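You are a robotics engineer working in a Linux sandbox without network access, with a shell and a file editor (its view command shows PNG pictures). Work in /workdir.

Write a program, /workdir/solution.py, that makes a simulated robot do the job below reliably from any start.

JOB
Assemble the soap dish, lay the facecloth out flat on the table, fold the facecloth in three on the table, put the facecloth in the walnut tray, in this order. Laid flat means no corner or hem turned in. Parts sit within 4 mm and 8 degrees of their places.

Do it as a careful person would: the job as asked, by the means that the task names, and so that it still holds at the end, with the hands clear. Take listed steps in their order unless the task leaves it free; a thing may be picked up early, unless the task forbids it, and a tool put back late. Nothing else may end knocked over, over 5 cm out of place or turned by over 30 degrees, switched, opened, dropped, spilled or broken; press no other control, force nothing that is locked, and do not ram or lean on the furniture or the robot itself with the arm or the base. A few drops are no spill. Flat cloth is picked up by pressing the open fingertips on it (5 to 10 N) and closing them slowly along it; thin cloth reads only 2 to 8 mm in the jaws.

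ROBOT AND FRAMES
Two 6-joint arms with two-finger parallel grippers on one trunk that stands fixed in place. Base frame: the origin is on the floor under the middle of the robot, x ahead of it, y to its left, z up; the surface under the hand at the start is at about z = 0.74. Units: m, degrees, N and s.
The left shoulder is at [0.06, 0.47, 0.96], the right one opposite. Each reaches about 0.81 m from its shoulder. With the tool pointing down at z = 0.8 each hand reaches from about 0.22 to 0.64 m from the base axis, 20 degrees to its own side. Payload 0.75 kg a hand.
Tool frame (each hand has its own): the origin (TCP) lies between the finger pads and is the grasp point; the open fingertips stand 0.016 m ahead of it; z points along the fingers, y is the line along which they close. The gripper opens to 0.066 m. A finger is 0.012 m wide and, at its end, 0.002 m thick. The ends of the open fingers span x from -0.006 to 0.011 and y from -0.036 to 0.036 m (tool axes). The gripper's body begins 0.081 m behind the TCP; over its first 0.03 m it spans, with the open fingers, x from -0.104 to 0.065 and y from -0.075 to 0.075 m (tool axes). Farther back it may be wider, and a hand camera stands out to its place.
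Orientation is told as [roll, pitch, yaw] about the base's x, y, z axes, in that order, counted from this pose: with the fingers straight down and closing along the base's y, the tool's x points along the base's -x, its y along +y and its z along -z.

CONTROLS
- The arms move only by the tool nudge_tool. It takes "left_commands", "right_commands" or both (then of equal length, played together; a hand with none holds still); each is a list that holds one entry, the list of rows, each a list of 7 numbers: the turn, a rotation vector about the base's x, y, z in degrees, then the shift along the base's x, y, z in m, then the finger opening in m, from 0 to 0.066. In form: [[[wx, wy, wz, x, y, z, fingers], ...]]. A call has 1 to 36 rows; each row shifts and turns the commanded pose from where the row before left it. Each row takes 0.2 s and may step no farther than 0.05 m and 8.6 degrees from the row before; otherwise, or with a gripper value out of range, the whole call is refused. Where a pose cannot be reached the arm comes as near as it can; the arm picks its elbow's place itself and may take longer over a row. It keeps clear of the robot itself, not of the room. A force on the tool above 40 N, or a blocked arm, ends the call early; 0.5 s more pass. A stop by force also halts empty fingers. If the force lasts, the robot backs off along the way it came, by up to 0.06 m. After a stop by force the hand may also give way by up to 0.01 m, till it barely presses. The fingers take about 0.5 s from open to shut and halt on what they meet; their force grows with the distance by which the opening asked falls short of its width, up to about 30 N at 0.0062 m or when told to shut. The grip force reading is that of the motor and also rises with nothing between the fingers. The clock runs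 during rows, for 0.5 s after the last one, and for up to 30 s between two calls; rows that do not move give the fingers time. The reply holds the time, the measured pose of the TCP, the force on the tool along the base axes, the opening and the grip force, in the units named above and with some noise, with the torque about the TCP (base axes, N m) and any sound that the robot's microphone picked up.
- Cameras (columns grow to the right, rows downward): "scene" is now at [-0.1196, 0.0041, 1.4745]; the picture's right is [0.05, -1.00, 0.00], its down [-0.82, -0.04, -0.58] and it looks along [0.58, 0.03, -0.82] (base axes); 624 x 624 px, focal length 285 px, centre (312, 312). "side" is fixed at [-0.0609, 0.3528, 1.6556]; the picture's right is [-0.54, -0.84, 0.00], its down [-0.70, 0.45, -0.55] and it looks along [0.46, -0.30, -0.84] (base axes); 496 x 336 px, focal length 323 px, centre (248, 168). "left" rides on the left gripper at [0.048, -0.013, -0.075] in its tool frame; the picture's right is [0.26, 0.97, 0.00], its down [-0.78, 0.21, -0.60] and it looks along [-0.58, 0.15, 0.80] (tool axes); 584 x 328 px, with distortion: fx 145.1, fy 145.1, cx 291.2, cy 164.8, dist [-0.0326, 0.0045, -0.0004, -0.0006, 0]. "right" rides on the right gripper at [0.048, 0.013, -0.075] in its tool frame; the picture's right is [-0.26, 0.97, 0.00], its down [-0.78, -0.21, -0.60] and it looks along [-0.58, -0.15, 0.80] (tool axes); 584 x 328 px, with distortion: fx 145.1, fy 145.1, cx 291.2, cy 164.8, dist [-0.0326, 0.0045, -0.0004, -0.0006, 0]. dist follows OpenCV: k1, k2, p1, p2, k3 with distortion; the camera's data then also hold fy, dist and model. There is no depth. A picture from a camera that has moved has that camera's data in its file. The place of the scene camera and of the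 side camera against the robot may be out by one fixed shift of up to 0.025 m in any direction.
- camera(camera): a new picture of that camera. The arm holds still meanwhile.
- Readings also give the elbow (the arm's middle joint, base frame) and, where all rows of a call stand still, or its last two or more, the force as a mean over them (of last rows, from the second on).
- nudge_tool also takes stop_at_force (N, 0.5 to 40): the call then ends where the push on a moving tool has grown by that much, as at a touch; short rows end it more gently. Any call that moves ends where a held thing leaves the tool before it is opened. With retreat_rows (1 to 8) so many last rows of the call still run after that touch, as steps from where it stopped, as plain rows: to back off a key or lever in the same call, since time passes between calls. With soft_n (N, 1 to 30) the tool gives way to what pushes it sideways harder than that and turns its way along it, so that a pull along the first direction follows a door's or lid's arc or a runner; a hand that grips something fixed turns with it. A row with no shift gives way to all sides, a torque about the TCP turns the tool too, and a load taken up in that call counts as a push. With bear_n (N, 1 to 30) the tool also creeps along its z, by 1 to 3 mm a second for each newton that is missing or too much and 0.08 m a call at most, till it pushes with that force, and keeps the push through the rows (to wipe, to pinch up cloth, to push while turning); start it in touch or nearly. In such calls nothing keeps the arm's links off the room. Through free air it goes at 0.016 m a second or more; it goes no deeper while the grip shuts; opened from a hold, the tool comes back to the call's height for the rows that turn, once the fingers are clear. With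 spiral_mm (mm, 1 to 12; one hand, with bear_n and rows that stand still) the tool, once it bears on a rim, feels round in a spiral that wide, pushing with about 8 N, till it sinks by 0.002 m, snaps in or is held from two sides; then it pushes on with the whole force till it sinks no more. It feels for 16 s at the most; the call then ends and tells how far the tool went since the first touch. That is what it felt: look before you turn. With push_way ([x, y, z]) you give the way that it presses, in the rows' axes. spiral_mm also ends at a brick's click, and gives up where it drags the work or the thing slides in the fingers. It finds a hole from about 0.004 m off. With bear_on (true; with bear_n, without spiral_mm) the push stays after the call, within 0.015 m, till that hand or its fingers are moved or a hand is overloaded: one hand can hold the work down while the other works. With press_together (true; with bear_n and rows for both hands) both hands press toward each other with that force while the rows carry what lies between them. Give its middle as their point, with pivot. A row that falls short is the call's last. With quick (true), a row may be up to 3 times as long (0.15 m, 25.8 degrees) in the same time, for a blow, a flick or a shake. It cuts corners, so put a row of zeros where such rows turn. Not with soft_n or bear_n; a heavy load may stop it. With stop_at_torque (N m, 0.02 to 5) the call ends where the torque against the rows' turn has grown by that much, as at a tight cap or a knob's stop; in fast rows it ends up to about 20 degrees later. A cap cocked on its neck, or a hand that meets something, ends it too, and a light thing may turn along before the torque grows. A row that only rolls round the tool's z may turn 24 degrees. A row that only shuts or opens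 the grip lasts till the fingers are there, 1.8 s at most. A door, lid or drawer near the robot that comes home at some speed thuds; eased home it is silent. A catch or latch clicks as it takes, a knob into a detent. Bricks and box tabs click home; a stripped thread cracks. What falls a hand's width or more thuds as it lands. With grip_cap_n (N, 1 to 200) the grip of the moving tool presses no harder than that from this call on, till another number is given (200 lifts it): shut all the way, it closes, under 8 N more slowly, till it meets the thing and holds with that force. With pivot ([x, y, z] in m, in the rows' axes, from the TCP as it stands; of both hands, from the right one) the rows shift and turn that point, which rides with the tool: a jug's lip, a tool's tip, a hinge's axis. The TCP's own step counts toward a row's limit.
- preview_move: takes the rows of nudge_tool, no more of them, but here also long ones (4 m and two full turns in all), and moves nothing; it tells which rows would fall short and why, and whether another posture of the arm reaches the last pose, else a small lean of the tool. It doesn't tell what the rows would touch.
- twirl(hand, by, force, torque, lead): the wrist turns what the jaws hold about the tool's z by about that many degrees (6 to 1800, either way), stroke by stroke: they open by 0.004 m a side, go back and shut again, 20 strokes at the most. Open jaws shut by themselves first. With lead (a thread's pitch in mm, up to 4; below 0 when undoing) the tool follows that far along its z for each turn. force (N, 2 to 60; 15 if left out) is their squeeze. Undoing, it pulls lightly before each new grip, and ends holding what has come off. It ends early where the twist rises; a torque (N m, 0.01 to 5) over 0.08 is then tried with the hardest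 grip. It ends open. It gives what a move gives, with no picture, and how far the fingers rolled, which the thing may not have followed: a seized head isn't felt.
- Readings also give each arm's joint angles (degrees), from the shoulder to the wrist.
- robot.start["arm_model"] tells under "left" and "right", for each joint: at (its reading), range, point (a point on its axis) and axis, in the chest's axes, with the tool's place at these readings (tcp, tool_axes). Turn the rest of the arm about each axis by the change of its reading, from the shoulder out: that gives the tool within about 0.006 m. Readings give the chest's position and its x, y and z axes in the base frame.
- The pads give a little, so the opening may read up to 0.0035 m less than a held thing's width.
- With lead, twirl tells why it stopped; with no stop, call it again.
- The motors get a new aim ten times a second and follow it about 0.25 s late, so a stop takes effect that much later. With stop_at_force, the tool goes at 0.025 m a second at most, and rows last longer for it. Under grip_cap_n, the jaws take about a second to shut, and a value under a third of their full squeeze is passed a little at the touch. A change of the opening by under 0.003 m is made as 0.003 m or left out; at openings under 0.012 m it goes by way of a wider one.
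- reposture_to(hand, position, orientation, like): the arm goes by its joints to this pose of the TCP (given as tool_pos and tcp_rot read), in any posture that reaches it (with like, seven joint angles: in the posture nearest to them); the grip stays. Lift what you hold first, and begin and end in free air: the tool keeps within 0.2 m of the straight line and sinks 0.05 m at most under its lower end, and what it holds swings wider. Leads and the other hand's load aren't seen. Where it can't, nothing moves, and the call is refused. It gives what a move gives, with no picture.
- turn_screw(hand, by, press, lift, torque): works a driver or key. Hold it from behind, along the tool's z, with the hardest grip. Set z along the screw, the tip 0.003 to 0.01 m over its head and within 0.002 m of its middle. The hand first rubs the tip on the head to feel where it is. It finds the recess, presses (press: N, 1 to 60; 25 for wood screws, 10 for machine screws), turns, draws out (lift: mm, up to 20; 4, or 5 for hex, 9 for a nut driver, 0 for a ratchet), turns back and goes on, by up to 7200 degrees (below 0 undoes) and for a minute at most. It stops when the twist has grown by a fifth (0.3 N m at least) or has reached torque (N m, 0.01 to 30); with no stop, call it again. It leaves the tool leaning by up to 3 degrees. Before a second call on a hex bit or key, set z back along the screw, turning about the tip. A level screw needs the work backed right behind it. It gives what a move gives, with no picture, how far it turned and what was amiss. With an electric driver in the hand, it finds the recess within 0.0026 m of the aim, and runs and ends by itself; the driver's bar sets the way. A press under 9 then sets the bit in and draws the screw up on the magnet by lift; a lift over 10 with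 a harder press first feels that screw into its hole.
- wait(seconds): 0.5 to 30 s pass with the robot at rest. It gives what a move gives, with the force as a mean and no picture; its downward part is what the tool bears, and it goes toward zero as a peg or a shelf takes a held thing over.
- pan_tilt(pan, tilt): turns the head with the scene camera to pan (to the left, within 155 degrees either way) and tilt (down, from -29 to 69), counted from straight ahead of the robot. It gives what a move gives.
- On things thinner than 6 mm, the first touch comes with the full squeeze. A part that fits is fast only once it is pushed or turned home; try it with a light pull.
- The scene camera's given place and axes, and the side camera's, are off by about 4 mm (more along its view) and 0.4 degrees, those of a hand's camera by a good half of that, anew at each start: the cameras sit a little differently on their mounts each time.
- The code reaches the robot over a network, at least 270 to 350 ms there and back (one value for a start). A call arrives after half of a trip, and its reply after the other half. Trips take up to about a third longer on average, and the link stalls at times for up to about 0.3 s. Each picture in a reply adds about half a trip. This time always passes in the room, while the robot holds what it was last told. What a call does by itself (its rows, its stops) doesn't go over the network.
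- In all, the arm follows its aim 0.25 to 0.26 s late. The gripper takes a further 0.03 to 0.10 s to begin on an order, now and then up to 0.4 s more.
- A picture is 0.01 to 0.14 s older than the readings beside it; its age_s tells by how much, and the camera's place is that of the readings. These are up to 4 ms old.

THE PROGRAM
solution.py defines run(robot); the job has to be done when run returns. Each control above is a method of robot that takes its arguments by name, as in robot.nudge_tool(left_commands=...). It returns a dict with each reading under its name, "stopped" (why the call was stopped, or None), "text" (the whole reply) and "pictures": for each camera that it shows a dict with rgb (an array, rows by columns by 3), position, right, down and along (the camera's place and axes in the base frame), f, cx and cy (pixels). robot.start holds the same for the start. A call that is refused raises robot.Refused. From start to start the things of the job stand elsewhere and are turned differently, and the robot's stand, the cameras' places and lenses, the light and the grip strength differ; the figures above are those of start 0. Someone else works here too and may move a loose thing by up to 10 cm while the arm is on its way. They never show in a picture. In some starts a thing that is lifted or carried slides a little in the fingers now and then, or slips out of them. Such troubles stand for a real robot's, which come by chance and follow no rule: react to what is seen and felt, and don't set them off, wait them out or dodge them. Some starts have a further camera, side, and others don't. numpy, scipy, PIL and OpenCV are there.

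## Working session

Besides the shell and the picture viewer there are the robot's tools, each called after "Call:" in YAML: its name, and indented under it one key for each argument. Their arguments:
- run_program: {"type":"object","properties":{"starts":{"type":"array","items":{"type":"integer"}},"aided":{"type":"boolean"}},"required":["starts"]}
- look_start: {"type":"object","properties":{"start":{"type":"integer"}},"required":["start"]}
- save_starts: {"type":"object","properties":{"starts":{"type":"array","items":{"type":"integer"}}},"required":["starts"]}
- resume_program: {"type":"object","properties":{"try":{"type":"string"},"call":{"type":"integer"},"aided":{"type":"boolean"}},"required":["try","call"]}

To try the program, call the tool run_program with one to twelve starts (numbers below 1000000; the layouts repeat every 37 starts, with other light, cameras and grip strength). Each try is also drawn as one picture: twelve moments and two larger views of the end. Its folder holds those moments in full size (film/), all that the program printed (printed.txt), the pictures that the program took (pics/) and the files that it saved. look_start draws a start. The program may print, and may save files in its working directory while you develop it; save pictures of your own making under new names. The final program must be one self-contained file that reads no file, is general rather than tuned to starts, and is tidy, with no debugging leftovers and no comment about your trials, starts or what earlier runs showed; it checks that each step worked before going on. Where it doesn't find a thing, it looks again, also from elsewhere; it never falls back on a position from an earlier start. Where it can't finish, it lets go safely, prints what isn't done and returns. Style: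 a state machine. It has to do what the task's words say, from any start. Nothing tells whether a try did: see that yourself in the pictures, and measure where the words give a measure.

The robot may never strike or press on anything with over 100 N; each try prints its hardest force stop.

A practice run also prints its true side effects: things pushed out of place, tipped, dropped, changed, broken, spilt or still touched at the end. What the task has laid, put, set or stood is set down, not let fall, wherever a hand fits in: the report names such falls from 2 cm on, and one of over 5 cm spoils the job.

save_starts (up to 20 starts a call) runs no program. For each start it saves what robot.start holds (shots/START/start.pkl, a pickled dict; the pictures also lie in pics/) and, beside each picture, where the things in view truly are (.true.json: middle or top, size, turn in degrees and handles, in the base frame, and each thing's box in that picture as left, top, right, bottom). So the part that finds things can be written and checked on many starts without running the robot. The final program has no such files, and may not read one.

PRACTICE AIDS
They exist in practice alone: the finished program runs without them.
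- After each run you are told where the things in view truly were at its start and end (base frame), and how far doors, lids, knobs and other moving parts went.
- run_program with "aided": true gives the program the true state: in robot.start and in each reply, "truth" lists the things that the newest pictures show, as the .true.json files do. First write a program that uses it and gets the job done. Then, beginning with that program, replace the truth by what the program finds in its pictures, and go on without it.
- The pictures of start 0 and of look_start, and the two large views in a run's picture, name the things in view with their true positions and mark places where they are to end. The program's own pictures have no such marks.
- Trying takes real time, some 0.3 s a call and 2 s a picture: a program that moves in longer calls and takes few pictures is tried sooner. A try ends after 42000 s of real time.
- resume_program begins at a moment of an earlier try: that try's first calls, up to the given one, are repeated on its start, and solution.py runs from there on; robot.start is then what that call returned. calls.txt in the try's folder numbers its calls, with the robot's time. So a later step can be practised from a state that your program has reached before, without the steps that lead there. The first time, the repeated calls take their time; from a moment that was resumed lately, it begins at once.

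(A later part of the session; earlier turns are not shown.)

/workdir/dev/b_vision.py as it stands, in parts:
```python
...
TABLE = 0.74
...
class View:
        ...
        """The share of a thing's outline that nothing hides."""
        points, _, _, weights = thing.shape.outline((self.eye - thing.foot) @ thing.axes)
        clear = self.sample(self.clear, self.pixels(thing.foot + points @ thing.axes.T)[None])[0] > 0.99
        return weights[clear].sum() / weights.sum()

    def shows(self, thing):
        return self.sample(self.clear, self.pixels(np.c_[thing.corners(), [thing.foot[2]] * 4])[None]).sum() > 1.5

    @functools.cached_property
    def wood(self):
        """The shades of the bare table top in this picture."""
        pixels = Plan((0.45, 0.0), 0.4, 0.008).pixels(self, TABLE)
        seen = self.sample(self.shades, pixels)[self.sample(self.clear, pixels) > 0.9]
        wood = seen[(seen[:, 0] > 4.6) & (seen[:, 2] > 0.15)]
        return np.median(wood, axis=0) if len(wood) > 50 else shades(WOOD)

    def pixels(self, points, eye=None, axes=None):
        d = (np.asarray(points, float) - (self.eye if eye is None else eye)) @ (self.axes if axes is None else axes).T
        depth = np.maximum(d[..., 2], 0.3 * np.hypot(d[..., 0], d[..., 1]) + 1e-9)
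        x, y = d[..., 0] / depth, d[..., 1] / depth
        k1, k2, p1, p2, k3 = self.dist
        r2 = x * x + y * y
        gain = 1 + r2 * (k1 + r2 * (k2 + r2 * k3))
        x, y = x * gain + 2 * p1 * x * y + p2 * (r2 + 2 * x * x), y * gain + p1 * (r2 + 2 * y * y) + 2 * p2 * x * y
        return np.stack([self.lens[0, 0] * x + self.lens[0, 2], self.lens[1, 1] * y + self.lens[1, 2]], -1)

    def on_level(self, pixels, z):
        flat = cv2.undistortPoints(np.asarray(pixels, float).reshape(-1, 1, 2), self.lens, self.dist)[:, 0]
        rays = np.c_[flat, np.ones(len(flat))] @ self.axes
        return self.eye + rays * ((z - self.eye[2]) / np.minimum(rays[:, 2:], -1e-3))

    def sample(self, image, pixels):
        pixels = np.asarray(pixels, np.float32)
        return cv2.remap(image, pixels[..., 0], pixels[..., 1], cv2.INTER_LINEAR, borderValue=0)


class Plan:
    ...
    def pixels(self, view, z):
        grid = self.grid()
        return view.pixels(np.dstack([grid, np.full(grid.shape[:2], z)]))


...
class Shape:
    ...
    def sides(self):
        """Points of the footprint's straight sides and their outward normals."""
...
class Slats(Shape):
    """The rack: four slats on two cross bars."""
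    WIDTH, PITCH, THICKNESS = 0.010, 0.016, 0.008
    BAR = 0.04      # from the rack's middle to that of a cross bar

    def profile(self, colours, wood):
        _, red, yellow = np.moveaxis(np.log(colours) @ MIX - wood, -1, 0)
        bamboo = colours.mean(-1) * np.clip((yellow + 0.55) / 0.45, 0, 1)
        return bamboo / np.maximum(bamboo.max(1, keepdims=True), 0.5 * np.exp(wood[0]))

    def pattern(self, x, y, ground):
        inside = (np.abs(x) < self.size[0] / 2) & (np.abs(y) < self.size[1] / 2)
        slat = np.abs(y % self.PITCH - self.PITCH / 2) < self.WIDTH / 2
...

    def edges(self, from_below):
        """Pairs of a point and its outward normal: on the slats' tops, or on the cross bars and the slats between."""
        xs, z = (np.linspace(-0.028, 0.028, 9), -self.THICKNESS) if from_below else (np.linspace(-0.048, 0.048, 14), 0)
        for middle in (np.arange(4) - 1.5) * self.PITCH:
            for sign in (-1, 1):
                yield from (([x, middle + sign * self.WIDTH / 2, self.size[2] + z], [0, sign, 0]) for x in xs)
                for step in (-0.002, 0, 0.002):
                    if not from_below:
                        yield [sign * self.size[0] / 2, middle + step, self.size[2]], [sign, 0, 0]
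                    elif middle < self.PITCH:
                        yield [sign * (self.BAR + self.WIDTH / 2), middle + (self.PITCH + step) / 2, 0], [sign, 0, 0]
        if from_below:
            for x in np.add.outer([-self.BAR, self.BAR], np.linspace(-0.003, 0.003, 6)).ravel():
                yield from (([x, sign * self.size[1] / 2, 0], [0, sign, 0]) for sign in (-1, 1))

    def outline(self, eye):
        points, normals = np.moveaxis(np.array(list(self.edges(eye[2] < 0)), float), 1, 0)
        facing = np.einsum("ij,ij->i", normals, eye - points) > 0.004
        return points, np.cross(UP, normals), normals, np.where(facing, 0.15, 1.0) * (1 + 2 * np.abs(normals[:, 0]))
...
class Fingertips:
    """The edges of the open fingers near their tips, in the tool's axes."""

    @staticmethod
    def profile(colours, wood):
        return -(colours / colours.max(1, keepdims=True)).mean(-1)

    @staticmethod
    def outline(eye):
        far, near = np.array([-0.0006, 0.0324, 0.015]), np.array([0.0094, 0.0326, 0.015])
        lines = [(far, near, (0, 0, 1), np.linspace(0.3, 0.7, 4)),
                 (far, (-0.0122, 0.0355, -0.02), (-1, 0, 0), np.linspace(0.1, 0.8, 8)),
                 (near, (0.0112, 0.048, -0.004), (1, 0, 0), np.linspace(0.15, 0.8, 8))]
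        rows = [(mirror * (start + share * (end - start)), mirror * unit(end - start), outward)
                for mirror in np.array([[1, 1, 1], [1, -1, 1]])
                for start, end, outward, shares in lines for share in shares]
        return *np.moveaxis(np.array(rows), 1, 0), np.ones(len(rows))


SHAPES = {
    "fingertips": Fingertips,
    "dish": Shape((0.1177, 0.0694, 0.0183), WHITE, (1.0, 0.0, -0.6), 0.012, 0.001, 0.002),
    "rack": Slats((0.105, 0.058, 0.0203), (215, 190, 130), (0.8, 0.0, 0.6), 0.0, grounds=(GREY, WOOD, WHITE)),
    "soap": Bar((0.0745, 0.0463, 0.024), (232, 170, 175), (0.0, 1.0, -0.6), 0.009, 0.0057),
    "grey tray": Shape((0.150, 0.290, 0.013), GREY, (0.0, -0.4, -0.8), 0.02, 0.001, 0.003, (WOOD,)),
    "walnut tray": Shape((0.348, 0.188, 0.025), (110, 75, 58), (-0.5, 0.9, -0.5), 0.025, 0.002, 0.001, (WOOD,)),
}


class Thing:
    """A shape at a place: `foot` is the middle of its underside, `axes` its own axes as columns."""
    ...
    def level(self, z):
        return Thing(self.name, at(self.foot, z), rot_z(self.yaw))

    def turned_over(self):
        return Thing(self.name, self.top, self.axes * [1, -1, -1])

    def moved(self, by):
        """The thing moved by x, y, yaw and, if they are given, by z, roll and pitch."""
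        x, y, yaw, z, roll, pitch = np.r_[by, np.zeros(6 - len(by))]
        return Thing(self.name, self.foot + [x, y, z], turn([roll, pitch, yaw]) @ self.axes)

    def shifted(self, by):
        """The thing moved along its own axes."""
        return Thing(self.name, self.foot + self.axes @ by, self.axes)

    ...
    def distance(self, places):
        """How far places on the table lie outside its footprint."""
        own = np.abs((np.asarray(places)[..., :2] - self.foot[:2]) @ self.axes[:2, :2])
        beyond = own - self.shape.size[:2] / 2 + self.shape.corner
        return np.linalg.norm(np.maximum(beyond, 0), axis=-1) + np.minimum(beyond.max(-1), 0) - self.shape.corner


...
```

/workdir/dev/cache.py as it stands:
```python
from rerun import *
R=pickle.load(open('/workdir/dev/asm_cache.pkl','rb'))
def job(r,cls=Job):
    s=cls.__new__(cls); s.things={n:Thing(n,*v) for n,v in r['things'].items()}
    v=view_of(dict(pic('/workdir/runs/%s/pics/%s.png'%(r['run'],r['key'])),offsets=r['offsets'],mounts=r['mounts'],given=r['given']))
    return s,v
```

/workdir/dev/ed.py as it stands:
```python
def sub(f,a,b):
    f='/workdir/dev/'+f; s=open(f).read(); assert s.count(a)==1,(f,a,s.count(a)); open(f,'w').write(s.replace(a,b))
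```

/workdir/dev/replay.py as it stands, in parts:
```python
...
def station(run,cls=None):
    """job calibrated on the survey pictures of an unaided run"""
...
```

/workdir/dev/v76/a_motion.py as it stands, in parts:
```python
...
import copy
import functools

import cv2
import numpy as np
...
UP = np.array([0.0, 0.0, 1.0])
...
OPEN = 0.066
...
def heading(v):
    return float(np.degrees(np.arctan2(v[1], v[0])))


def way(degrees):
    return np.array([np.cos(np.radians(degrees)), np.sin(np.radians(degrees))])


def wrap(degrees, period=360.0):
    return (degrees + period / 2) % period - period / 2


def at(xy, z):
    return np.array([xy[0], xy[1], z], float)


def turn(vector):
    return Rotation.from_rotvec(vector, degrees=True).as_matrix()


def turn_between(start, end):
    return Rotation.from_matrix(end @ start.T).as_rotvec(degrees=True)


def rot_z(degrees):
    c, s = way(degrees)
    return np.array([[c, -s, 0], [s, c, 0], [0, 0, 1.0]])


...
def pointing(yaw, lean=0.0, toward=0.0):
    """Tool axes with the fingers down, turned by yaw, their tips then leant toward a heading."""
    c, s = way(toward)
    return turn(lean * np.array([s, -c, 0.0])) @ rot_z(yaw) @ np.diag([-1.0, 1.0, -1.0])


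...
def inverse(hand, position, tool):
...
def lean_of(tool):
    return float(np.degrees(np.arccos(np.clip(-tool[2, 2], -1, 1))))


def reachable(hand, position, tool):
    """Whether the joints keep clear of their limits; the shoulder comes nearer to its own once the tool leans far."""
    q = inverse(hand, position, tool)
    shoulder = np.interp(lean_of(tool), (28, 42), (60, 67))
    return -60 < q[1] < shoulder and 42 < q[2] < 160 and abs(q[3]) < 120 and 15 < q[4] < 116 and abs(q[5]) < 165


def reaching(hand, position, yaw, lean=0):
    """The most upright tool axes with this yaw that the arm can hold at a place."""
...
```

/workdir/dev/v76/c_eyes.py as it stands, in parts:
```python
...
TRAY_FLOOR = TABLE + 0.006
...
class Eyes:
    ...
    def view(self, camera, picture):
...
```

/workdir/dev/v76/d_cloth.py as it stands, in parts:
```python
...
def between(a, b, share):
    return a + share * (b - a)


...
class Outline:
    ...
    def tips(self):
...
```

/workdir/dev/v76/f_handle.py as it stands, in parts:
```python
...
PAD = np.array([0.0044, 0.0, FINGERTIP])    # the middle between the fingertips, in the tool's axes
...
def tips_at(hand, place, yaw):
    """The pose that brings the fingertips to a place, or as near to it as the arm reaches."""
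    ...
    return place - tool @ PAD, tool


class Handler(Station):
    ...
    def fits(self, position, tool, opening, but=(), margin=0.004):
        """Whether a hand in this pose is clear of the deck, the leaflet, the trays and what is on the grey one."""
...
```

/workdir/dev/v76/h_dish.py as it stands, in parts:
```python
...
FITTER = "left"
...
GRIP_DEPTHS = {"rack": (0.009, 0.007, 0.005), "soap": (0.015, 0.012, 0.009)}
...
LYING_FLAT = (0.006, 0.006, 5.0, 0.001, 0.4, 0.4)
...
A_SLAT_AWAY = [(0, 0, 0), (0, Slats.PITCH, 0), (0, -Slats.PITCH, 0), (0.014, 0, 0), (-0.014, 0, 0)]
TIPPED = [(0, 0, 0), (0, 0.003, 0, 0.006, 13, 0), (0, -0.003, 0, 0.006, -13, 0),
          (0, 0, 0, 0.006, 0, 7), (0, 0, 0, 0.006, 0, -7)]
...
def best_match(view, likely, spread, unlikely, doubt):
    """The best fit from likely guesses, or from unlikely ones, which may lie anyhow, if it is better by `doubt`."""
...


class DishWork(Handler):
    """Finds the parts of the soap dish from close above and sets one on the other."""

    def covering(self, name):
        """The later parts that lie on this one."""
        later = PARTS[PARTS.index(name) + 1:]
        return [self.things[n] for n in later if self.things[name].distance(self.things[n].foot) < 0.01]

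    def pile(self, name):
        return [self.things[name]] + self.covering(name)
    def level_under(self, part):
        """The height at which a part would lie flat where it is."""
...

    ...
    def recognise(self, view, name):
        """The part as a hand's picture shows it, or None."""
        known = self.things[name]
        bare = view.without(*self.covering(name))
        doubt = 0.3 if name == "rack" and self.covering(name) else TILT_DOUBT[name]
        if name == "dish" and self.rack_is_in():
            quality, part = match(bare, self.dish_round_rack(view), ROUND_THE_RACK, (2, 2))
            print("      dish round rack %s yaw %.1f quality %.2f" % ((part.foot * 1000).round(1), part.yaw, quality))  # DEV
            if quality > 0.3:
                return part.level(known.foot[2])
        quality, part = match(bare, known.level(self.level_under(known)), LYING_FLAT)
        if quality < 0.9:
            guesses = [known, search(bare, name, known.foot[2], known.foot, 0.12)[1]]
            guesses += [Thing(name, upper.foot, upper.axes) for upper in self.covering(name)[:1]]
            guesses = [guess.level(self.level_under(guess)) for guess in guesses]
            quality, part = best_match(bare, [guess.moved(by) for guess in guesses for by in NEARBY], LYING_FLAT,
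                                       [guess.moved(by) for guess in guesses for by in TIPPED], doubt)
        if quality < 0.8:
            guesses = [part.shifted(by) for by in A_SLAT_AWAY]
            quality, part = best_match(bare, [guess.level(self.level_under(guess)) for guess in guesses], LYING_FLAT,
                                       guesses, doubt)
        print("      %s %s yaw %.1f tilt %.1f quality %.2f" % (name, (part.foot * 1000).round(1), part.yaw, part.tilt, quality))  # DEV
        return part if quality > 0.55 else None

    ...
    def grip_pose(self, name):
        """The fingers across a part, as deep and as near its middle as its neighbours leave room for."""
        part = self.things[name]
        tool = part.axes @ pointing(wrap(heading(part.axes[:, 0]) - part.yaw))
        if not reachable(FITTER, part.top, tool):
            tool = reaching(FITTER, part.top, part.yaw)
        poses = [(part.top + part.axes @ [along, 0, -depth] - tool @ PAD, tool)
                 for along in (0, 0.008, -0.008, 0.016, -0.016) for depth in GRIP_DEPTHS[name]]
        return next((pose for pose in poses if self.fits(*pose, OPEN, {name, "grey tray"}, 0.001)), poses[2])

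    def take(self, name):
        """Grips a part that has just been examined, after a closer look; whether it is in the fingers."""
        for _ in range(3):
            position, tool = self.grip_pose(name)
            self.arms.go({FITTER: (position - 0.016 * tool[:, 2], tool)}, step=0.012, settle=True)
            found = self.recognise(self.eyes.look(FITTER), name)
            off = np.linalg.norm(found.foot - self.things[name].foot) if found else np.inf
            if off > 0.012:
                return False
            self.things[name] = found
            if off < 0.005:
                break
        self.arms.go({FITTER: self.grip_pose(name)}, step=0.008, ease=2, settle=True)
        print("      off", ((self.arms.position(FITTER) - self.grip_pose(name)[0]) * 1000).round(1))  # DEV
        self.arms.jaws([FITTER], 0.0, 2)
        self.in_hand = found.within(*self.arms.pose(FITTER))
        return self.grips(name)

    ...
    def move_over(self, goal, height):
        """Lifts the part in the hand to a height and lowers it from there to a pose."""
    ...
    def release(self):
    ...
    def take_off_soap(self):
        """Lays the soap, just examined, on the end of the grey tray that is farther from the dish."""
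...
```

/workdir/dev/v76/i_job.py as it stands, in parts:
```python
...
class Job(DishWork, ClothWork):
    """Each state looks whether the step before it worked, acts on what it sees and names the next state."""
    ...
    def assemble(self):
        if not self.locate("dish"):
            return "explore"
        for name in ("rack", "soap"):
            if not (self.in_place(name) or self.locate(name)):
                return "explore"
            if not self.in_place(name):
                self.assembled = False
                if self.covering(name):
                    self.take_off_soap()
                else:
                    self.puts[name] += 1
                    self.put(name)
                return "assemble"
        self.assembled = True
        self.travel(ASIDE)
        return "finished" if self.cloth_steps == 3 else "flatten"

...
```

```bash
cd /workdir/dev && python3 - <<'E'
from ed import sub
sub('b_vision.py','''    def edges(self, from_below):
        """Pairs of a point and its outward normal: on the slats' tops, or on the cross bars and the slats between."""
        xs, z = (np.linspace(-0.028, 0.028, 9), -self.THICKNESS) if from_below else (np.linspace(-0.048, 0.048, 14), 0)
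        for middle in (np.arange(4) - 1.5) * self.PITCH:
            for sign in (-1, 1):
                yield from (([x, middle + sign * self.WIDTH / 2, self.size[2] + z], [0, sign, 0]) for x in xs)
                for step in (-0.002, 0, 0.002):
                    if not from_below:
                        yield [sign * self.size[0] / 2, middle + step, self.size[2]], [sign, 0, 0]
                    elif middle < self.PITCH:
                        yield [sign * (self.BAR + self.WIDTH / 2), middle + (self.PITCH + step) / 2, 0], [sign, 0, 0]
        if from_below:
            for x in np.add.outer([-self.BAR, self.BAR], np.linspace(-0.003, 0.003, 6)).ravel():
                yield from (([x, sign * self.size[1] / 2, 0], [0, sign, 0]) for sign in (-1, 1))

    def outline(self, eye):
        points, normals = np.moveaxis(np.array(list(self.edges(eye[2] < 0)), float), 1, 0)
''','''    @functools.cached_property
    def upper_edges(self):
        """Points round the slats' tops, each with its outward normal."""
        edges = []
        for middle, sign in itertools.product(self.SLATS, (-1, 1)):
            side, end, top = middle + sign * self.WIDTH / 2, sign * self.size[0] / 2, self.size[2]
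            edges += [([x, side, top], [0, sign, 0]) for x in np.linspace(-0.048, 0.048, 14)]
            edges += [([end, middle + y, top], [sign, 0, 0]) for y in (-0.002, 0, 0.002)]
        return np.array(edges)

    @functools.cached_property
    def lower_edges(self):
        """The same for its underside: the slats between the cross bars, the bars' ends, their outer sides."""
        edges = []
        for sign in (-1, 1):
            edges += [([x, middle + sign * self.WIDTH / 2, self.size[2] - self.THICKNESS], [0, sign, 0])
                      for middle in self.SLATS for x in np.linspace(-0.028, 0.028, 9)]
            edges += [([bar + x, sign * self.size[1] / 2, 0], [0, sign, 0])
                      for bar in (-self.BAR, self.BAR) for x in np.linspace(-0.003, 0.003, 6)]
            edges += [([sign * (self.BAR + self.WIDTH / 2), gap + y, 0], [sign, 0, 0])
                      for gap in (-self.PITCH, 0, self.PITCH) for y in (-0.001, 0, 0.001)]
        return np.array(edges)

    def outline(self, eye):
        points, normals = np.moveaxis(self.lower_edges if eye[2] < 0 else self.upper_edges, 1, 0)
''')
sub('b_vision.py','''    BAR = 0.04      # from the rack's middle to that of a cross bar
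''','''    SLATS, BAR = (np.arange(4) - 1.5) * PITCH, 0.04     # from the rack's middle to theirs
''')
sub('a_motion.py','import functools\n','import functools\nimport itertools\n')
sub('h_dish.py','''        print("      %s %s yaw %.1f tilt %.1f quality %.2f" % (name,''','''        if name == "rack" and quality < 0.9 and not self.covering(name):
            guesses = [guess.level(self.level_under(guess)).turned_over() for guess in (known, part)]
            back = best_match(bare, [guess.shifted(by) for guess in guesses for by in A_SLAT_AWAY], LYING_FLAT,
                              [guess.moved(by) for guess in guesses for by in TIPPED], doubt)
            print("      on its back %.2f against %.2f" % (back[0], quality))  # DEV
            if back[0] > quality and (known.on_its_back or back[0] > 0.78):
                quality, part = back
        print("      %s %s yaw %.1f tilt %.1f quality %.2f" % (name,''')
E
cat > t_over4.py <<'E'
from rerun import *
import io,contextlib,time
s,P=station('076_start645')
for fresh in (True,):
  s.things['rack']=Thing('rack',[0.3138,0.331,0.746],rot_z(-2))
  for k in [k[:3] for k in P if k.endswith('left') and '056'<=k[:3]<='229' and not '071'<=k[:3]<='089']:
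    v=s.eyes.view('left',P[k+'_left'])
    if k=='095': s.things['rack']=Thing('rack',s.things['dish'].foot+0.0055*UP,rot_z(-2))
    t=time.time()
    with contextlib.redirect_stdout(io.StringIO()) as o:
        r=s.recognise(v,'rack')
        if r: s.things['rack']=r
        d=s.recognise(v,'dish') if k>='095' else None
        if d: s.things['dish']=d
    print(k,r and r.on_its_back,' '.join(o.getvalue().split()),'%.1fs'%(time.time()-t))
    if fresh: s.things['rack']=s.things['rack'].level(s.level_under(s.things['rack']))
E
python3 t_over4.py; cat > t_over5.py <<'E'
from cache import *
import io,contextlib,multiprocessing as mp,re
cv2.setNumThreads(1)
def one(r):
    s,v=job(r)
    if s.covering('rack'): return None
    known=s.things['rack']; part=Thing('rack',*r['res']) if r['res'] else known
    with contextlib.redirect_stdout(io.StringIO()) as o: t=s.recognise(v,'rack')
    q0=float(o.getvalue().split('quality')[-1])
    guesses=[g.level(s.level_under(g)).turned_over() for g in (known,part)]
    q,b=best_match(v,[g.shifted(by) for g in guesses for by in A_SLAT_AWAY],LYING_FLAT,[g.moved(by) for g in guesses for by in TIPPED],0.12)
    return q-q0,q,q0,b.tilt,bool(t and t.on_its_back),r['run'],r['key']
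if __name__=='__main__':
    rs=[r for r in R if r['kind']=='rec' and r['name']=='rack']
    with mp.Pool(2) as p: out=[o for o in p.map(one,rs,8) if o]
    print(len(out),sum(o[4] for o in out))
    for k in (0,1):
        for o in sorted(out,key=lambda o:-o[k])[:8]: print('diff %.2f over %.2f up %.2f tilt %.1f taken %s %s %s'%o)
        print()
E
python3 t_over5.py
```

```text
056 True on its back 0.99 against 0.79 rack [313. 330.8 766.9] yaw -1.7 tilt 0.1 quality 0.99 0.9s
060 True on its back 0.94 against 0.77 rack [313. 330.9 767.1] yaw -1.6 tilt 0.1 quality 0.94 0.9s
064 True on its back 0.97 against 0.71 rack [313.3 330.8 767.5] yaw -1.7 tilt 0.3 quality 0.97 0.9s
095 True on its back 0.86 against 0.75 rack [309.1 207.4 779.1] yaw -1.5 tilt 13.4 quality 0.86 dish [309.6 208. 746. ] yaw -1.8 tilt 0.0 quality 1.00 0.9s
098 True on its back 0.85 against 0.70 rack [309.3 207.5 778.9] yaw -1.7 tilt 12.3 quality 0.85 dish [309.8 208.3 746. ] yaw -1.9 tilt 0.0 quality 1.00 0.9s
102 False on its back 0.75 against 0.61 rack [311.1 200.6 747.6] yaw -1.3 tilt 11.5 quality 0.61 dish [310.2 207.6 746. ] yaw -1.8 tilt 0.0 quality 1.00 0.9s
111 True on its back 0.89 against 0.73 rack [311.8 217.9 773.2] yaw -2.4 tilt 0.1 quality 0.89 dish [313. 216.7 746. ] yaw -3.0 tilt 0.0 quality 1.00 0.9s
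114 True on its back 0.93 against 0.71 rack [311.9 217.7 773. ] yaw -2.4 tilt 0.1 quality 0.93 dish [313.1 216.8 746. ] yaw -2.9 tilt 0.0 quality 1.00 0.9s
118 True on its back 0.90 against 0.65 rack [313.4 218. 772.8] yaw -2.2 tilt 0.1 quality 0.90 dish [313. 216.9 746. ] yaw -3.0 tilt 0.0 quality 0.96 0.8s
121 True on its back 0.94 against 0.64 rack [312.1 217.8 772.8] yaw -2.5 tilt 0.1 quality 0.94 dish [313.2 216.7 746. ] yaw -2.9 tilt 0.0 quality 1.00 0.9s
125 True on its back 0.93 against 0.63 rack [312.3 218.1 772.9] yaw -2.4 tilt 0.1 quality 0.93 dish [312.9 217. 746. ] yaw -3.0 tilt 0.0 quality 1.00 0.9s
134 True on its back 0.92 against 0.72 rack [311.5 217.6 773.4] yaw -2.4 tilt 0.2 quality 0.92 dish [312.8 216.8 746. ] yaw -2.9 tilt 0.0 quality 1.00 0.9s
137 True on its back 0.93 against 0.71 rack [311.8 217.6 773.2] yaw -2.4 tilt 0.1 quality 0.93 dish [313.1 216.8 746. ] yaw -2.9 tilt 0.0 quality 1.00 0.9s
141 True on its back 0.90 against 0.64 rack [312.7 218.1 773. ] yaw -2.4 tilt 0.1 quality 0.90 dish [313.2 217. 746. ] yaw -3.0 tilt 0.0 quality 1.00 0.9s
144 True on its back 0.94 against 0.64 rack [311.9 217.7 772.6] yaw -2.5 tilt 0.1 quality 0.94 dish [313.1 216.7 746. ] yaw -2.8 tilt 0.0 quality 1.00 0.9s
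147 True on its back 0.92 against 0.64 rack [313.3 217.8 772.4] yaw -2.6 tilt 0.1 quality 0.92 dish [312.9 216.9 746. ] yaw -3.0 tilt 0.0 quality 1.00 0.9s
156 True on its back 0.93 against 0.71 rack [311.8 217.5 773.2] yaw -2.4 tilt 0.2 quality 0.93 dish [313.1 216.7 746. ] yaw -2.9 tilt 0.0 quality 1.00 0.8s
160 True on its back 0.93 against 0.65 rack [311.9 217.4 773.4] yaw -2.3 tilt 0.1 quality 0.93 dish [313.1 216.6 746. ] yaw -2.9 tilt 0.0 quality 1.00 0.9s
163 True on its back 0.91 against 0.64 rack [313.2 218.1 772.8] yaw -2.4 tilt 0.1 quality 0.91 dish [313.1 217. 746. ] yaw -3.0 tilt 0.0 quality 1.00 0.9s
166 True on its back 0.95 against 0.63 rack [311.9 217.9 772.7] yaw -2.5 tilt 0.1 quality 0.95 dish [313. 216.8 746. ] yaw -2.9 tilt 0.0 quality 1.00 0.9s
175 True on its back 0.95 against 0.65 rack [312. 215.6 773.1] yaw -2.8 tilt 0.2 quality 0.95 dish [313.3 215.6 746. ] yaw -2.9 tilt 0.0 quality 0.97 0.9s
179 True on its back 0.90 against 0.66 rack [311.8 215.8 773.1] yaw -2.7 tilt 0.1 quality 0.90 dish [313. 215.7 746. ] yaw -3.0 tilt 0.0 quality 1.00 0.9s
182 True on its back 0.96 against 0.64 rack [311.6 215.9 773.4] yaw -2.9 tilt 0.3 quality 0.96 dish [313. 215.8 746. ] yaw -2.8 tilt 0.0 quality 1.00 0.9s
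185 True on its back 0.96 against 0.66 rack [311.9 215.8 772.4] yaw -2.6 tilt 0.1 quality 0.96 dish [313.1 215.6 746. ] yaw -2.9 tilt 0.0 quality 1.00 0.9s
194 True on its back 0.89 against 0.71 rack [318.6 197.4 772.7] yaw 0.8 tilt 0.2 quality 0.89 dish [319.2 196.6 746. ] yaw 0.4 tilt 0.0 quality 1.00 1.6s
197 True on its back 0.90 against 0.68 rack [318.7 196.8 772.7] yaw 1.1 tilt 0.1 quality 0.90 dish [319.1 196.3 746. ] yaw 0.5 tilt 0.0 quality 1.00 0.9s
201 True on its back 0.79 against 0.69 rack [318.3 196.7 772.9] yaw 1.2 tilt 0.1 quality 0.79 dish [318.8 196.3 746. ] yaw 0.4 tilt 0.0 quality 1.00 0.9s
204 True on its back 0.88 against 0.70 rack [318.7 197.3 772.3] yaw 1.4 tilt 0.1 quality 0.88 dish [319.2 196.6 746. ] yaw 0.5 tilt 0.0 quality 1.00 0.9s
213 True on its back 0.97 against 0.69 rack [320.1 179.7 772.6] yaw -1.7 tilt 0.1 quality 0.97 dish [320.8 179.1 745.9] yaw -1.8 tilt 0.0 quality 1.00 1.6s
216 True on its back 0.92 against 0.66 rack [320.3 179.5 772.9] yaw -1.4 tilt 0.1 quality 0.92 dish [321. 179. 746.] yaw -1.7 tilt 0.0 quality 1.00 1.0s
219 True on its back 0.92 against 0.70 rack [320.2 179.3 773.2] yaw -1.4 tilt 0.1 quality 0.92 dish [320.9 179. 746. ] yaw -1.7 tilt 0.0 quality 1.00 0.9s
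222 True on its back 0.91 against 0.67 rack [320.1 179.6 772.6] yaw -1.5 tilt 0.1 quality 0.91 dish [320.9 178.9 746. ] yaw -1.8 tilt 0.0 quality 1.00 0.9s
226 True on its back 0.96 against 0.61 rack [320.4 179.7 773.1] yaw -1.6 tilt 0.3 quality 0.96 dish [321.2 179.1 746. ] yaw -1.8 tilt 0.0 quality 0.96 0.9s
229 True on its back 0.96 against 0.64 rack [320.2 179.4 773.2] yaw -1.6 tilt 0.3 quality 0.96 dish [320.8 179. 746. ] yaw -1.8 tilt 0.0 quality 1.00 0.9s
206 0
diff 0.03 over 0.18 up 0.15 tilt 0.0 taken False 064_start331 108_left
diff 0.00 over 0.69 up 0.69 tilt 16.7 taken False 065_start407 099_left
diff 0.00 over 0.08 up 0.08 tilt 0.0 taken False 062_start270 107_left
diff 0.00 over 0.14 up 0.14 tilt 0.0 taken False 062_start270 100_left
diff -0.04 over 0.44 up 0.48 tilt 0.0 taken False 062_start270 082_left
diff -0.08 over 0.73 up 0.81 tilt 18.0 taken False 065_start407 088_left
diff -0.09 over 0.25 up 0.34 tilt 0.0 taken False 065_start407 103_left
diff -0.09 over 0.37 up 0.46 tilt 0.0 taken False 064_start331 141_left

diff -0.13 over 0.87 up 1.00 tilt 8.4 taken False 065_start420 061_left
diff -0.15 over 0.84 up 0.99 tilt 3.3 taken False 064_start319 026_left
diff -0.15 over 0.84 up 0.99 tilt 5.0 taken False 064_start329 026_left
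diff -0.16 over 0.82 up 0.98 tilt 3.6 taken False 062_start266 027_left
diff -0.17 over 0.81 up 0.98 tilt 5.1 taken False 061_start257 026_left
diff -0.20 over 0.80 up 1.00 tilt 3.8 taken False 060_start246 026_left
diff -0.21 over 0.79 up 1.00 tilt 5.3 taken False 061_start250 062_left
diff -0.20 over 0.78 up 0.98 tilt 5.6 taken False 065_start418 062_left
```

```bash
cd /workdir/dev && cat > t_over6.py <<'E'
from cache import *
import io,contextlib,multiprocessing as mp,re
cv2.setNumThreads(1)
def bridged(view,rack):
    y=np.linspace(-0.024,0.024,25)
    line=np.stack(np.broadcast_arrays(np.array([-1,1])[:,None]*Slats.BAR,y,0.0),-1)
    light=view.sample(view.shades,view.pixels(rack.foot+line@rack.axes.T))[...,0]
    return np.abs(np.diff(light,axis=1)).sum(1)
def fitback(s,v,known,part):
    guesses=[g.level(s.level_under(g)).turned_over() for g in (known,part)]
    return best_match(v,[g.shifted(by) for g in guesses for by in A_SLAT_AWAY],LYING_FLAT,[g.moved(by) for g in guesses for by in TIPPED],0.12)
def one(r):
    s,v=job(r)
    if s.covering('rack'): return None
    known=s.things['rack']; part=Thing('rack',*r['res']) if r['res'] else known
    q,b=fitback(s,v,known,part)
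    return (*bridged(v,b),q,r['run'],r['key'])
if __name__=='__main__':
    s,P=station('076_start645')
    s.things['rack']=Thing('rack',[0.3138,0.331,0.746],rot_z(-2))
    for k in [k[:3] for k in P if k.endswith('left') and '056'<=k[:3]<='229' and not '071'<=k[:3]<='089']:
        v=s.eyes.view('left',P[k+'_left'])
        if k=='095': s.things['rack']=Thing('rack',s.things['dish'].foot+0.0055*UP,rot_z(-2))
        with contextlib.redirect_stdout(io.StringIO()) as o:
            r=s.recognise(v,'rack'); s.things['rack']=r
            d=s.recognise(v,'dish') if k>='095' else None
            if d: s.things['dish']=d
        q,b=fitback(s,v,r,r)
        print(k,bridged(v,b).round(2),end='; ')
    print()
    rs=[r for r in R if r['kind']=='rec' and r['name']=='rack']
    with mp.Pool(2) as p: out=[o for o in p.map(one,rs,8) if o and o[2]>0.55]
    print(len(out),np.percentile([max(o[:2]) for o in out],[0,1,5,50]).round(2),np.percentile([min(o[:2]) for o in out],[0,1,5,50]).round(2))
    for o in sorted(out,key=lambda o:max(o[:2]))[:10]: print('%.2f %.2f q %.2f %s %s'%o)
E
python3 t_over6.py
```

```text
056 [0.16 0.39]; 060 [0.15 0.59]; 064 [0.22 0.47]; 095 [0.19 0.36]; 098 [0.21 0.39]; 102 [0.22 0.48]; 111 [0.15 0.37]; 114 [0.15 0.3 ]; 118 [0.2  0.24]; 121 [0.17 0.29]; 125 [0.2  0.33]; 134 [0.14 0.45]; 137 [0.16 0.35]; 141 [0.17 0.3 ]; 144 [0.14 0.32]; 147 [0.18 0.35]; 156 [0.13 0.38]; 160 [0.14 0.37]; 163 [0.17 0.25]; 166 [0.17 0.37]; 175 [0.15 0.4 ]; 179 [0.18 0.32]; 182 [0.18 0.38]; 185 [0.17 0.31]; 194 [0.15 0.48]; 197 [0.17 0.32]; 201 [0.16 0.5 ]; 204 [0.17 0.38]; 213 [0.15 0.6 ]; 216 [0.19 0.35]; 219 [0.18 0.41]; 222 [0.19 0.37]; 226 [0.18 0.36]; 229 [0.19 0.3 ]; 
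171 [2.91 3.66 4.14 5.67] [0.   0.   2.69 4.18]
2.48 2.91 q 0.66 064_start334 076_left
3.63 3.45 q 0.73 064_start334 027_left
3.58 3.67 q 0.67 060_start236 061_left
3.84 3.11 q 0.62 060_start238 026_left
3.94 2.86 q 0.64 065_start420 025_left
3.99 2.80 q 0.68 064_start341 061_left
4.07 3.52 q 0.63 061_start256 027_left
4.09 4.06 q 0.58 064_start340 026_left
4.10 3.93 q 0.62 065_start416 027_left
4.18 3.83 q 0.65 061_start259 026_left
```

```bash
cd /workdir/dev && python3 - <<'E'
from ed import sub
sub('h_dish.py','''        if name == "rack" and quality < 0.9 and not self.covering(name):
            guesses = [guess.level(self.level_under(guess)).turned_over() for guess in (known, part)]
            back = best_match(bare, [guess.shifted(by) for guess in guesses for by in A_SLAT_AWAY], LYING_FLAT,
                              [guess.moved(by) for guess in guesses for by in TIPPED], doubt)
            print("      on its back %.2f against %.2f" % (back[0], quality))  # DEV
            if back[0] > quality and (known.on_its_back or back[0] > 0.78):
                quality, part = back
''','''        if name == "rack" and quality < 0.9 and not self.covering(name):
            guesses = [guess.level(self.level_under(guess)).turned_over() for guess in (known, part)]
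            back = best_match(view, [guess.shifted(by) for guess in guesses for by in A_SLAT_AWAY], LYING_FLAT,
                              [guess.moved(by) for guess in guesses for by in TIPPED], doubt)
            print("      on its back %.2f against %.2f" % (back[0], quality), bars_on_top(view, back[1]))  # DEV
            if back[0] > 0.55 and bars_on_top(view, back[1]):
                quality, part = back
''')
sub('h_dish.py','''class DishWork(Handler):
''','''def bars_on_top(view, rack):
    """Whether the rack's cross bars show as plain bands, not striped by slats that lie over them."""
    lines = np.stack(np.broadcast_arrays([[-Slats.BAR], [Slats.BAR]], np.linspace(-0.024, 0.024, 25), 0.0), -1)
    pixels = view.pixels(rack.foot + lines @ rack.axes.T)
    clear = view.sample(view.clear, pixels) > 0.99
    steps = np.abs(np.diff(view.sample(view.shades, pixels)[..., 0])) * clear[:, 1:] * clear[:, :-1]
    return clear.mean(1).max() > 0.8 and steps.sum(1).max() < 1.4


class DishWork(Handler):
''')
sub('h_dish.py','''        """The fingers across a part, as deep and as near its middle as its neighbours leave room for."""
        part = self.things[name]
        tool = part.axes @ pointing(wrap(heading(part.axes[:, 0]) - part.yaw))
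        if not reachable(FITTER, part.top, tool):
            tool = reaching(FITTER, part.top, part.yaw)
        poses = [(part.top + part.axes @ [along, 0, -depth] - tool @ PAD, tool)
                 for along in (0, 0.008, -0.008, 0.016, -0.016) for depth in GRIP_DEPTHS[name]]
        return next((pose for pose in poses if self.fits(*pose, OPEN, {name, "grey tray"}, 0.001)), poses[2])
''','''        """The fingers across a part, as deep and as near its middle as its neighbours leave room for.

        A rack on its back is taken by a cross bar, if there is room with the fingers leant toward the other bar."""
        part, grips = self.things[name], []
        places = (0, 0.008, -0.008, 0.016, -0.016)
        if part.on_its_back:
            part = part.turned_over()
            places = sorted((Slats.BAR, -Slats.BAR), key=lambda along: -along * part.axes[0, 0])
            grips = [(along, lean) for lean in TURNING_LEANS for along in places]
        yaw = wrap(heading(part.axes[:, 0]) - part.yaw)
        poses = []
        for along, lean in grips + [(along, 0) for along in places]:
            tool = part.axes @ pointing(yaw, lean, 180 * (along > 0))
            if not reachable(FITTER, part.top, tool):
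                tool = None if lean else reaching(FITTER, part.top, part.yaw)
            if tool is not None:
                poses += [(part.top + part.axes @ [along, 0, -d] - tool @ PAD, tool) for d in GRIP_DEPTHS[name]]
        return next((pose for pose in poses if self.fits(*pose, OPEN, {name, "grey tray"}, 0.001)), poses[2])
''')
E
grep -n "grip_pose" *.py
```

```text
h_dish.py:162:    def grip_pose(self, name):
h_dish.py:185:            position, tool = self.grip_pose(name)
h_dish.py:194:        self.arms.go({FITTER: self.grip_pose(name)}, step=0.008, ease=2, settle=True)
h_dish.py:195:        print("      off", ((self.arms.position(FITTER) - self.grip_pose(name)[0]) * 1000).round(1))  # DEV
```

```bash
cd /workdir/dev && python3 - <<'E'
import re
s=open('h_dish.py').read()
a=s.index('    def grip_pose(self, name):'); b=s.index('    def take(self, name):')
s=s[:a]+'''    @staticmethod
    def grips_across(part, along, lean=0):
        """Poses with the fingers across a part at a place along it, the deepest first, leant toward its middle."""
        tool = part.axes @ pointing(wrap(heading(part.axes[:, 0]) - part.yaw), lean, 180 * (along > 0))
        if not reachable(FITTER, part.top, tool):
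            tool = reaching(FITTER, part.top, part.yaw)
        return [(part.top + part.axes @ [along, 0, -depth] - tool @ PAD, tool) for depth in GRIP_DEPTHS[part.name]]

    def grip_pose(self, name):
        """The first grip that the neighbours leave room for: near a part's middle, or on a cross bar that lies on top.

        Failing that it is the shallowest, and over the dish no deeper than its rim, which would jam in the fingers."""
        part, dish = self.things[name], self.things["dish"]
        ways = [(0,), (0.008,), (-0.008,), (0.016,), (-0.016,)]
        if part.on_its_back:
            part = part.turned_over()
            far = np.copysign(Slats.BAR, part.axes[0, 0])
            ways = [(far, 40), (far, 30), (-far,), (far,)]
        poses = [pose for how in ways for pose in self.grips_across(part, *how)]
        position, tool = poses[-1 if self.things[name].on_its_back else 2]
        if dish.distance(part.foot) < -0.015:
            position = position + max(dish.top[2] - 0.002 - (position + tool @ PAD)[2], 0) * UP
        return next((pose for pose in poses if self.fits(*pose, OPEN, {name, "grey tray"}, 0.001)), (position, tool))

'''+s[b:]
s=s.rstrip('\n')+'''

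    def swing_over(self, spot, lean):
        """Swings the rack past upright, stands it on its low end, and lays it down as it swivels in the fingers."""
        arc = []
        for share in np.linspace(1, 0.05, 6):
            tool = pointing(SWING_WAY, 15 + share * (180 - STEEPEST - lean - 15), SWING_WAY)
            run, rise = (2 * Slats.BAR + 0.005) * way(share * STEEPEST)
            grip = spot + at((Slats.BAR + 0.005 - run) * way(SWING_WAY), 0.005 + rise)
            arc.append((grip - tool @ (PAD - 0.004 * UP), tool))
        position, tool = self.arms.pose(FITTER)
        lift = [(position + 0.09 * UP, tool), (at(spot, TABLE + 0.17), pointing(SWING_WAY))]
        self.dev_path = lift + [(arc[0][0] + 0.04 * UP, arc[0][1])] + arc  # DEV
        self.arms.follow({FITTER: lift + [(arc[0][0] + 0.04 * UP, arc[0][1])]}, step=0.015, twist=5.0, settle=True)
        if self.grips("rack"):
            self.arms.follow({FITTER: arc}, step=0.006, twist=3.0, free=False)
        self.things["rack"] = Thing("rack", spot, rot_z(SWING_WAY + 180))

    def turn_rack_over(self):
        """Turns the rack from its back onto its feet, or first lays it where the fingers have room to lean."""
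        if self.take("rack"):
            tray, others = self.things["grey tray"], (self.things["dish"], self.things["soap"])
            spot = max((at(tray.foot + y * tray.axes[:, 1], TRAY_FLOOR) for y in np.linspace(-0.08, 0.08, 17)),
                       key=lambda place: min(other.distance(place) for other in others))
            lean = self.in_hand.tilt
            print("      lean %.1f" % lean, spot)  # DEV
            if lean > 25:
                self.swing_over(spot, lean)
            else:
                goal = Thing("rack", spot, rot_z(SWING_WAY + 180)).turned_over()
                self.move_over(goal, self.things["rack"].foot[2] + 0.03)
        self.release()
'''
s=s.replace('''TIPPED = [''','''SWING_WAY, STEEPEST = -145, 70      # the heading in which the arm can lean farthest; how the rack comes down there
TIPPED = [''',1)
open('h_dish.py','w').write(s)
from ed import sub
sub('i_job.py','''                    self.take_off_soap()
''','''                    self.take_off_soap()
                elif self.things[name].on_its_back:
                    self.turn_rack_over()
''')
E
cat > t_swing.py <<'E'
from exp import *
class A:
    def __init__(s,p): s.p=p; s.path=[p]
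    def pose(s,h): return s.p
    def follow(s,paths,**k): s.path+=paths['left']
for x in (0.24,0.27,0.30,0.33):
  for y in (0.07,0.15,0.22,0.29,0.36,0.42):
    s=Job.__new__(Job); s.leaflet=np.zeros((0,2)); spot=np.array([x,y,TRAY_FLOOR])
    s.things=dict(dish=Thing('dish',spot+[0,-0.1,0],np.eye(3)),soap=Thing('soap',spot+[0,0.09,0],np.eye(3)))
    out=[]
    for yaw in (0,35,-35,80,-80):
        s.things['rack']=Thing('rack',spot,rot_z(yaw)).turned_over()
        p=s.grip_pose('rack'); lean=lean_of(p[1])
        bad=''
        if lean>25:
            s.arms=A(p); s.grips=lambda n:True; s.swing_over(spot,lean); P=s.arms.path
            for i,(a,b) in enumerate(zip(P,P[1:])):
                ps=[(a[0]+k*(b[0]-a[0]),turn(k*turn_between(a[1],b[1]))@a[1]) for k in np.linspace(0,1,8)]
                qs=[inverse('left',*q).round() for q in ps if not reachable('left',*q)]
                if qs: bad+=' R%d%s'%(i,'' if yaw else qs[len(qs)//2].astype(int))
                if not all(s.fits(*q,0.058,{'rack'},0.002) for q in ps): bad+=' F%d'%i
        out.append('%d:%d%s'%(yaw,lean,bad))
    print(x,y,' | '.join(out))
E
python3 t_swing.py
```

```text
0.24 0.07 0:39 F8 | 35:0 | -35:0 | 80:0 | -80:0
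0.24 0.15 0:39 F8 | 35:0 | -35:0 | 80:0 | -80:0
0.24 0.22 0:39 F8 | 35:0 | -35:0 | 80:0 | -80:0
0.24 0.29 0:39 F8 | 35:0 | -35:0 | 80:0 | -80:0
0.24 0.36 0:39 R3[ -1  31 125 -34  90 166] R4[ -1  31 125 -33  87 166] F8 | 35:0 | -35:0 | 80:0 | -80:0
0.24 0.42 0:39 R2[  9  25 124 -24  98 167] R3[  9  29 124 -24  94 169] R4[  9  30 124 -23  88 169] R5[  9  25 125 -21  81 167] R6[  8  22 128 -19  71 166] R7[  7  20 130 -18  65 165] F8 | 35:0 | -35:0 | 80:0 | -80:0
0.27 0.07 0:39 F8 | 35:0 | -35:0 | 80:29 F0 R1 F8 | -80:39 R0 R1 F8
0.27 0.15 0:39 F8 | 35:0 | -35:0 | 80:29 F0 R1 F8 | -80:39 F8
0.27 0.22 0:39 F8 | 35:0 | -35:0 | 80:29 F0 F8 | -80:39 F8
0.27 0.29 0:39 F8 | 35:0 | -35:0 | 80:29 F0 R1 F8 | -80:39 F8
0.27 0.36 0:39 F8 | 35:0 | -35:0 | 80:29 F0 R1 R3 R4 F8 | -80:39 F8
0.27 0.42 0:39 R2[  9  28 118 -25 101 165] R3[  9  32 117 -25  98 167] R4[  9  33 117 -24  92 167] R5[  8  29 118 -21  84 166] R6[  8  27 119 -20  80 165] F8 | 35:0 | -35:0 | 80:29 F0 R1 R2 R3 R4 R5 R6 F8 | -80:39 R2 R3 R4 R5 R6 F8
0.3 0.07 0:39 R0[-43  67  43 -27 100 -41] R1[-49  57  40 -16 112  -8] F8 | 35:0 | -35:0 | 80:29 F0 R1 F8 | -80:0
0.3 0.15 0:39 F8 | 35:0 | -35:0 | 80:29 F0 R1 F8 | -80:39 F8
0.3 0.22 0:39 F8 | 35:0 | -35:0 | 80:29 F0 R1 F8 | -80:39 F8
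0.3 0.29 0:39 F8 | 35:0 | -35:0 | 80:29 F0 R1 F8 | -80:39 F8
0.3 0.36 0:39 F8 | 35:0 | -35:0 | 80:29 F0 R1 F8 | -80:39 F8
0.3 0.42 0:39 R3[  8  38 110 -26  99 166] R4[  8  37 110 -25  97 165] F8 | 35:0 | -35:0 | 80:29 F0 R1 R3 R4 R5 F8 | -80:39 R3 R4 F8
0.33 0.07 0:39 R0[-42  73  21 -28 115 -47] R1[-47  71  11 -17 127 -10] F8 | 35:0 | -35:0 | 80:29 F0 R1 F8 | -80:0
0.33 0.15 0:39 F8 | 35:0 | -35:0 | 80:29 F0 R1 F8 | -80:39 R0 R1 F8
0.33 0.22 0:39 F8 | 35:0 | -35:0 | 80:29 F0 R1 F8 | -80:39 F8
0.33 0.29 0:39 F8 | 35:0 | -35:0 | 80:29 F0 R1 F8 | -80:39 F8
0.33 0.36 0:39 F8 | 35:0 | -35:0 | 80:29 F0 R1 F8 | -80:39 F8
0.33 0.42 0:39 F8 | 35:0 | -35:0 | 80:29 F0 R1 F8 | -80:39 F8
```

```bash
cd /workdir/dev && python3 - <<'E'
s=open('h_dish.py').read()
a=s.index('    def swing_over(self')
s=s[:a]+'''    def swing_over(self, spot, lean):
        """Swings the rack past upright, stands it on its low end, and lays it down as it swivels in the fingers.

        Returns whether it got as far as that."""
        arc = []
        for share in np.linspace(1, 0.05, 6):
            tool = pointing(SWING_WAY, 15 + share * (180 - STEEPEST - lean - 15), SWING_WAY)
            run, rise = (2 * Slats.BAR + 0.005) * way(share * STEEPEST)
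            grip = spot + at((Slats.BAR + 0.005 - run) * way(SWING_WAY), 0.005 + rise)
            arc.append((grip - tool @ (PAD - 0.004 * UP), tool))
        swing = [tips_at(FITTER, self.tips(FITTER) + 0.12 * UP, self.things["rack"].yaw),
                 tips_at(FITTER, spot + 0.14 * UP, SWING_WAY), (arc[0][0] + 0.04 * UP, arc[0][1])]
        if not self.arms.follow({FITTER: swing}, step=0.012, twist=5.0, settle=True) or not self.grips("rack"):
            return False
        self.arms.follow({FITTER: arc}, step=0.006, twist=3.0, free=False)
        self.things["rack"] = Thing("rack", spot, rot_z(SWING_WAY + 180))
        return True

    def turn_rack_over(self):
        """Turns the rack from its back onto its feet, or first lays it where the fingers have room to lean."""
        if self.take("rack"):
            tray, others = self.things["grey tray"], (self.things["dish"], self.things["soap"])
            spot = max((at(tray.foot + y * tray.axes[:, 1], TRAY_FLOOR) for y in np.linspace(-0.08, 0.08, 17)),
                       key=lambda place: min(other.distance(place) for other in others))
            lean = self.in_hand.tilt
            print("      lean %.1f" % lean, spot)  # DEV
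            if not (lean > 25 and self.swing_over(spot, lean)) and self.grips("rack"):
                self.move_over(Thing("rack", spot, rot_z(tray.yaw)).turned_over(), self.things["rack"].foot[2] + 0.03)
        self.release()
'''
s=s.replace('-145, 70 ','-135, 70 ')
open('h_dish.py','w').write(s)
s=open('t_swing.py').read()
s=s.replace("def follow(s,paths,**k): s.path+=paths['left']","def follow(s,paths,**k): s.path+=paths['left']; return True").replace("{'rack'}","{'rack','grey tray'}").replace("(0,35,-35,80,-80)","(0,12,-12,80,-80)")
open('t_swing.py','w').write(s)
E
python3 t_swing.py
```

```text
0.24 0.07 0:39 F8 | 12:39 F8 | -12:39 F8 | 80:0 | -80:0
0.24 0.15 0:39 F8 | 12:39 F8 | -12:39 F8 | 80:0 | -80:0
0.24 0.22 0:39 F8 | 12:39 F8 | -12:39 F8 | 80:0 | -80:0
0.24 0.29 0:39 F8 | 12:39 F8 | -12:39 F8 | 80:0 | -80:0
0.24 0.36 0:39 R3[  3  29 129 -39  87 166] R4[  3  29 129 -38  84 166] F8 | 12:39 R3 R4 F8 | -12:39 R3 R4 F8 | 80:0 | -80:0
0.24 0.42 0:39 R2[ 14  24 128 -29  95 166] R3[ 14  28 127 -29  91 168] R4[ 14  28 127 -27  85 168] R5[ 14  24 128 -25  78 166] R6[ 14  22 129 -24  74 165] F8 | 12:39 R2 R3 R4 R5 R6 F8 | -12:39 R2 R3 R4 R5 R6 F8 | 80:0 | -80:0
0.27 0.07 0:39 F8 | 12:39 F8 | -12:39 R0 F8 | 80:29 F0 R1 F8 | -80:39 R0 F8
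0.27 0.15 0:39 F8 | 12:39 F8 | -12:39 F8 | 80:29 F0 R1 F8 | -80:39 F8
0.27 0.22 0:39 F8 | 12:39 F8 | -12:39 F8 | 80:29 F0 R1 F8 | -80:39 F8
0.27 0.29 0:39 F8 | 12:39 F8 | -12:39 F8 | 80:29 F0 R1 F8 | -80:39 F8
0.27 0.36 0:39 F8 | 12:39 F8 | -12:39 F8 | 80:29 F0 R1 R3 R4 F8 | -80:39 F8
0.27 0.42 0:39 R3[ 13  33 121 -30  93 166] R4[ 13  32 121 -29  90 166] F8 | 12:39 R3 R4 F8 | -12:39 R3 R4 F8 | 80:29 F0 R1 R2 R3 R4 R5 F8 | -80:39 R3 R4 F8
0.3 0.07 0:39 R0[-43  67  43 -27 100 -41] F8 | 12:39 F8 | -12:39 R0 F8 | 80:29 F0 R1 F8 | -80:0
0.3 0.15 0:39 F8 | 12:39 F8 | -12:39 F8 | 80:29 F0 R1 F8 | -80:39 F8
0.3 0.22 0:39 F8 | 12:39 F8 | -12:39 F8 | 80:29 F0 R1 F8 | -80:39 F8
0.3 0.29 0:39 F8 | 12:39 F8 | -12:39 F8 | 80:29 F0 R1 F8 | -80:39 F8
0.3 0.36 0:39 F8 | 12:39 F8 | -12:39 F8 | 80:29 F0 R1 F8 | -80:39 F8
0.3 0.42 0:39 F8 | 12:39 F8 | -12:39 F8 | 80:29 F0 R1 R3 R4 F8 | -80:39 F8
0.33 0.07 0:39 R0[-43  67  37 -23 102 -42] F8 | 12:39 F8 | -12:0 | 80:29 F0 R1 F8 | -80:0
0.33 0.15 0:39 F8 | 12:39 F8 | -12:39 F8 | 80:29 F0 R1 F8 | -80:39 R0 F8
0.33 0.22 0:39 F8 | 12:39 F8 | -12:39 F8 | 80:29 F0 R1 F8 | -80:39 F8
0.33 0.29 0:39 F8 | 12:39 F8 | -12:39 F8 | 80:29 F0 R1 F8 | -80:39 F8
0.33 0.36 0:39 F8 | 12:39 F8 | -12:39 F8 | 80:29 F0 R1 F8 | -80:39 F8
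0.33 0.42 0:39 F8 | 12:39 F8 | -12:39 F8 | 80:29 F0 R1 F8 | -80:39 F8
```

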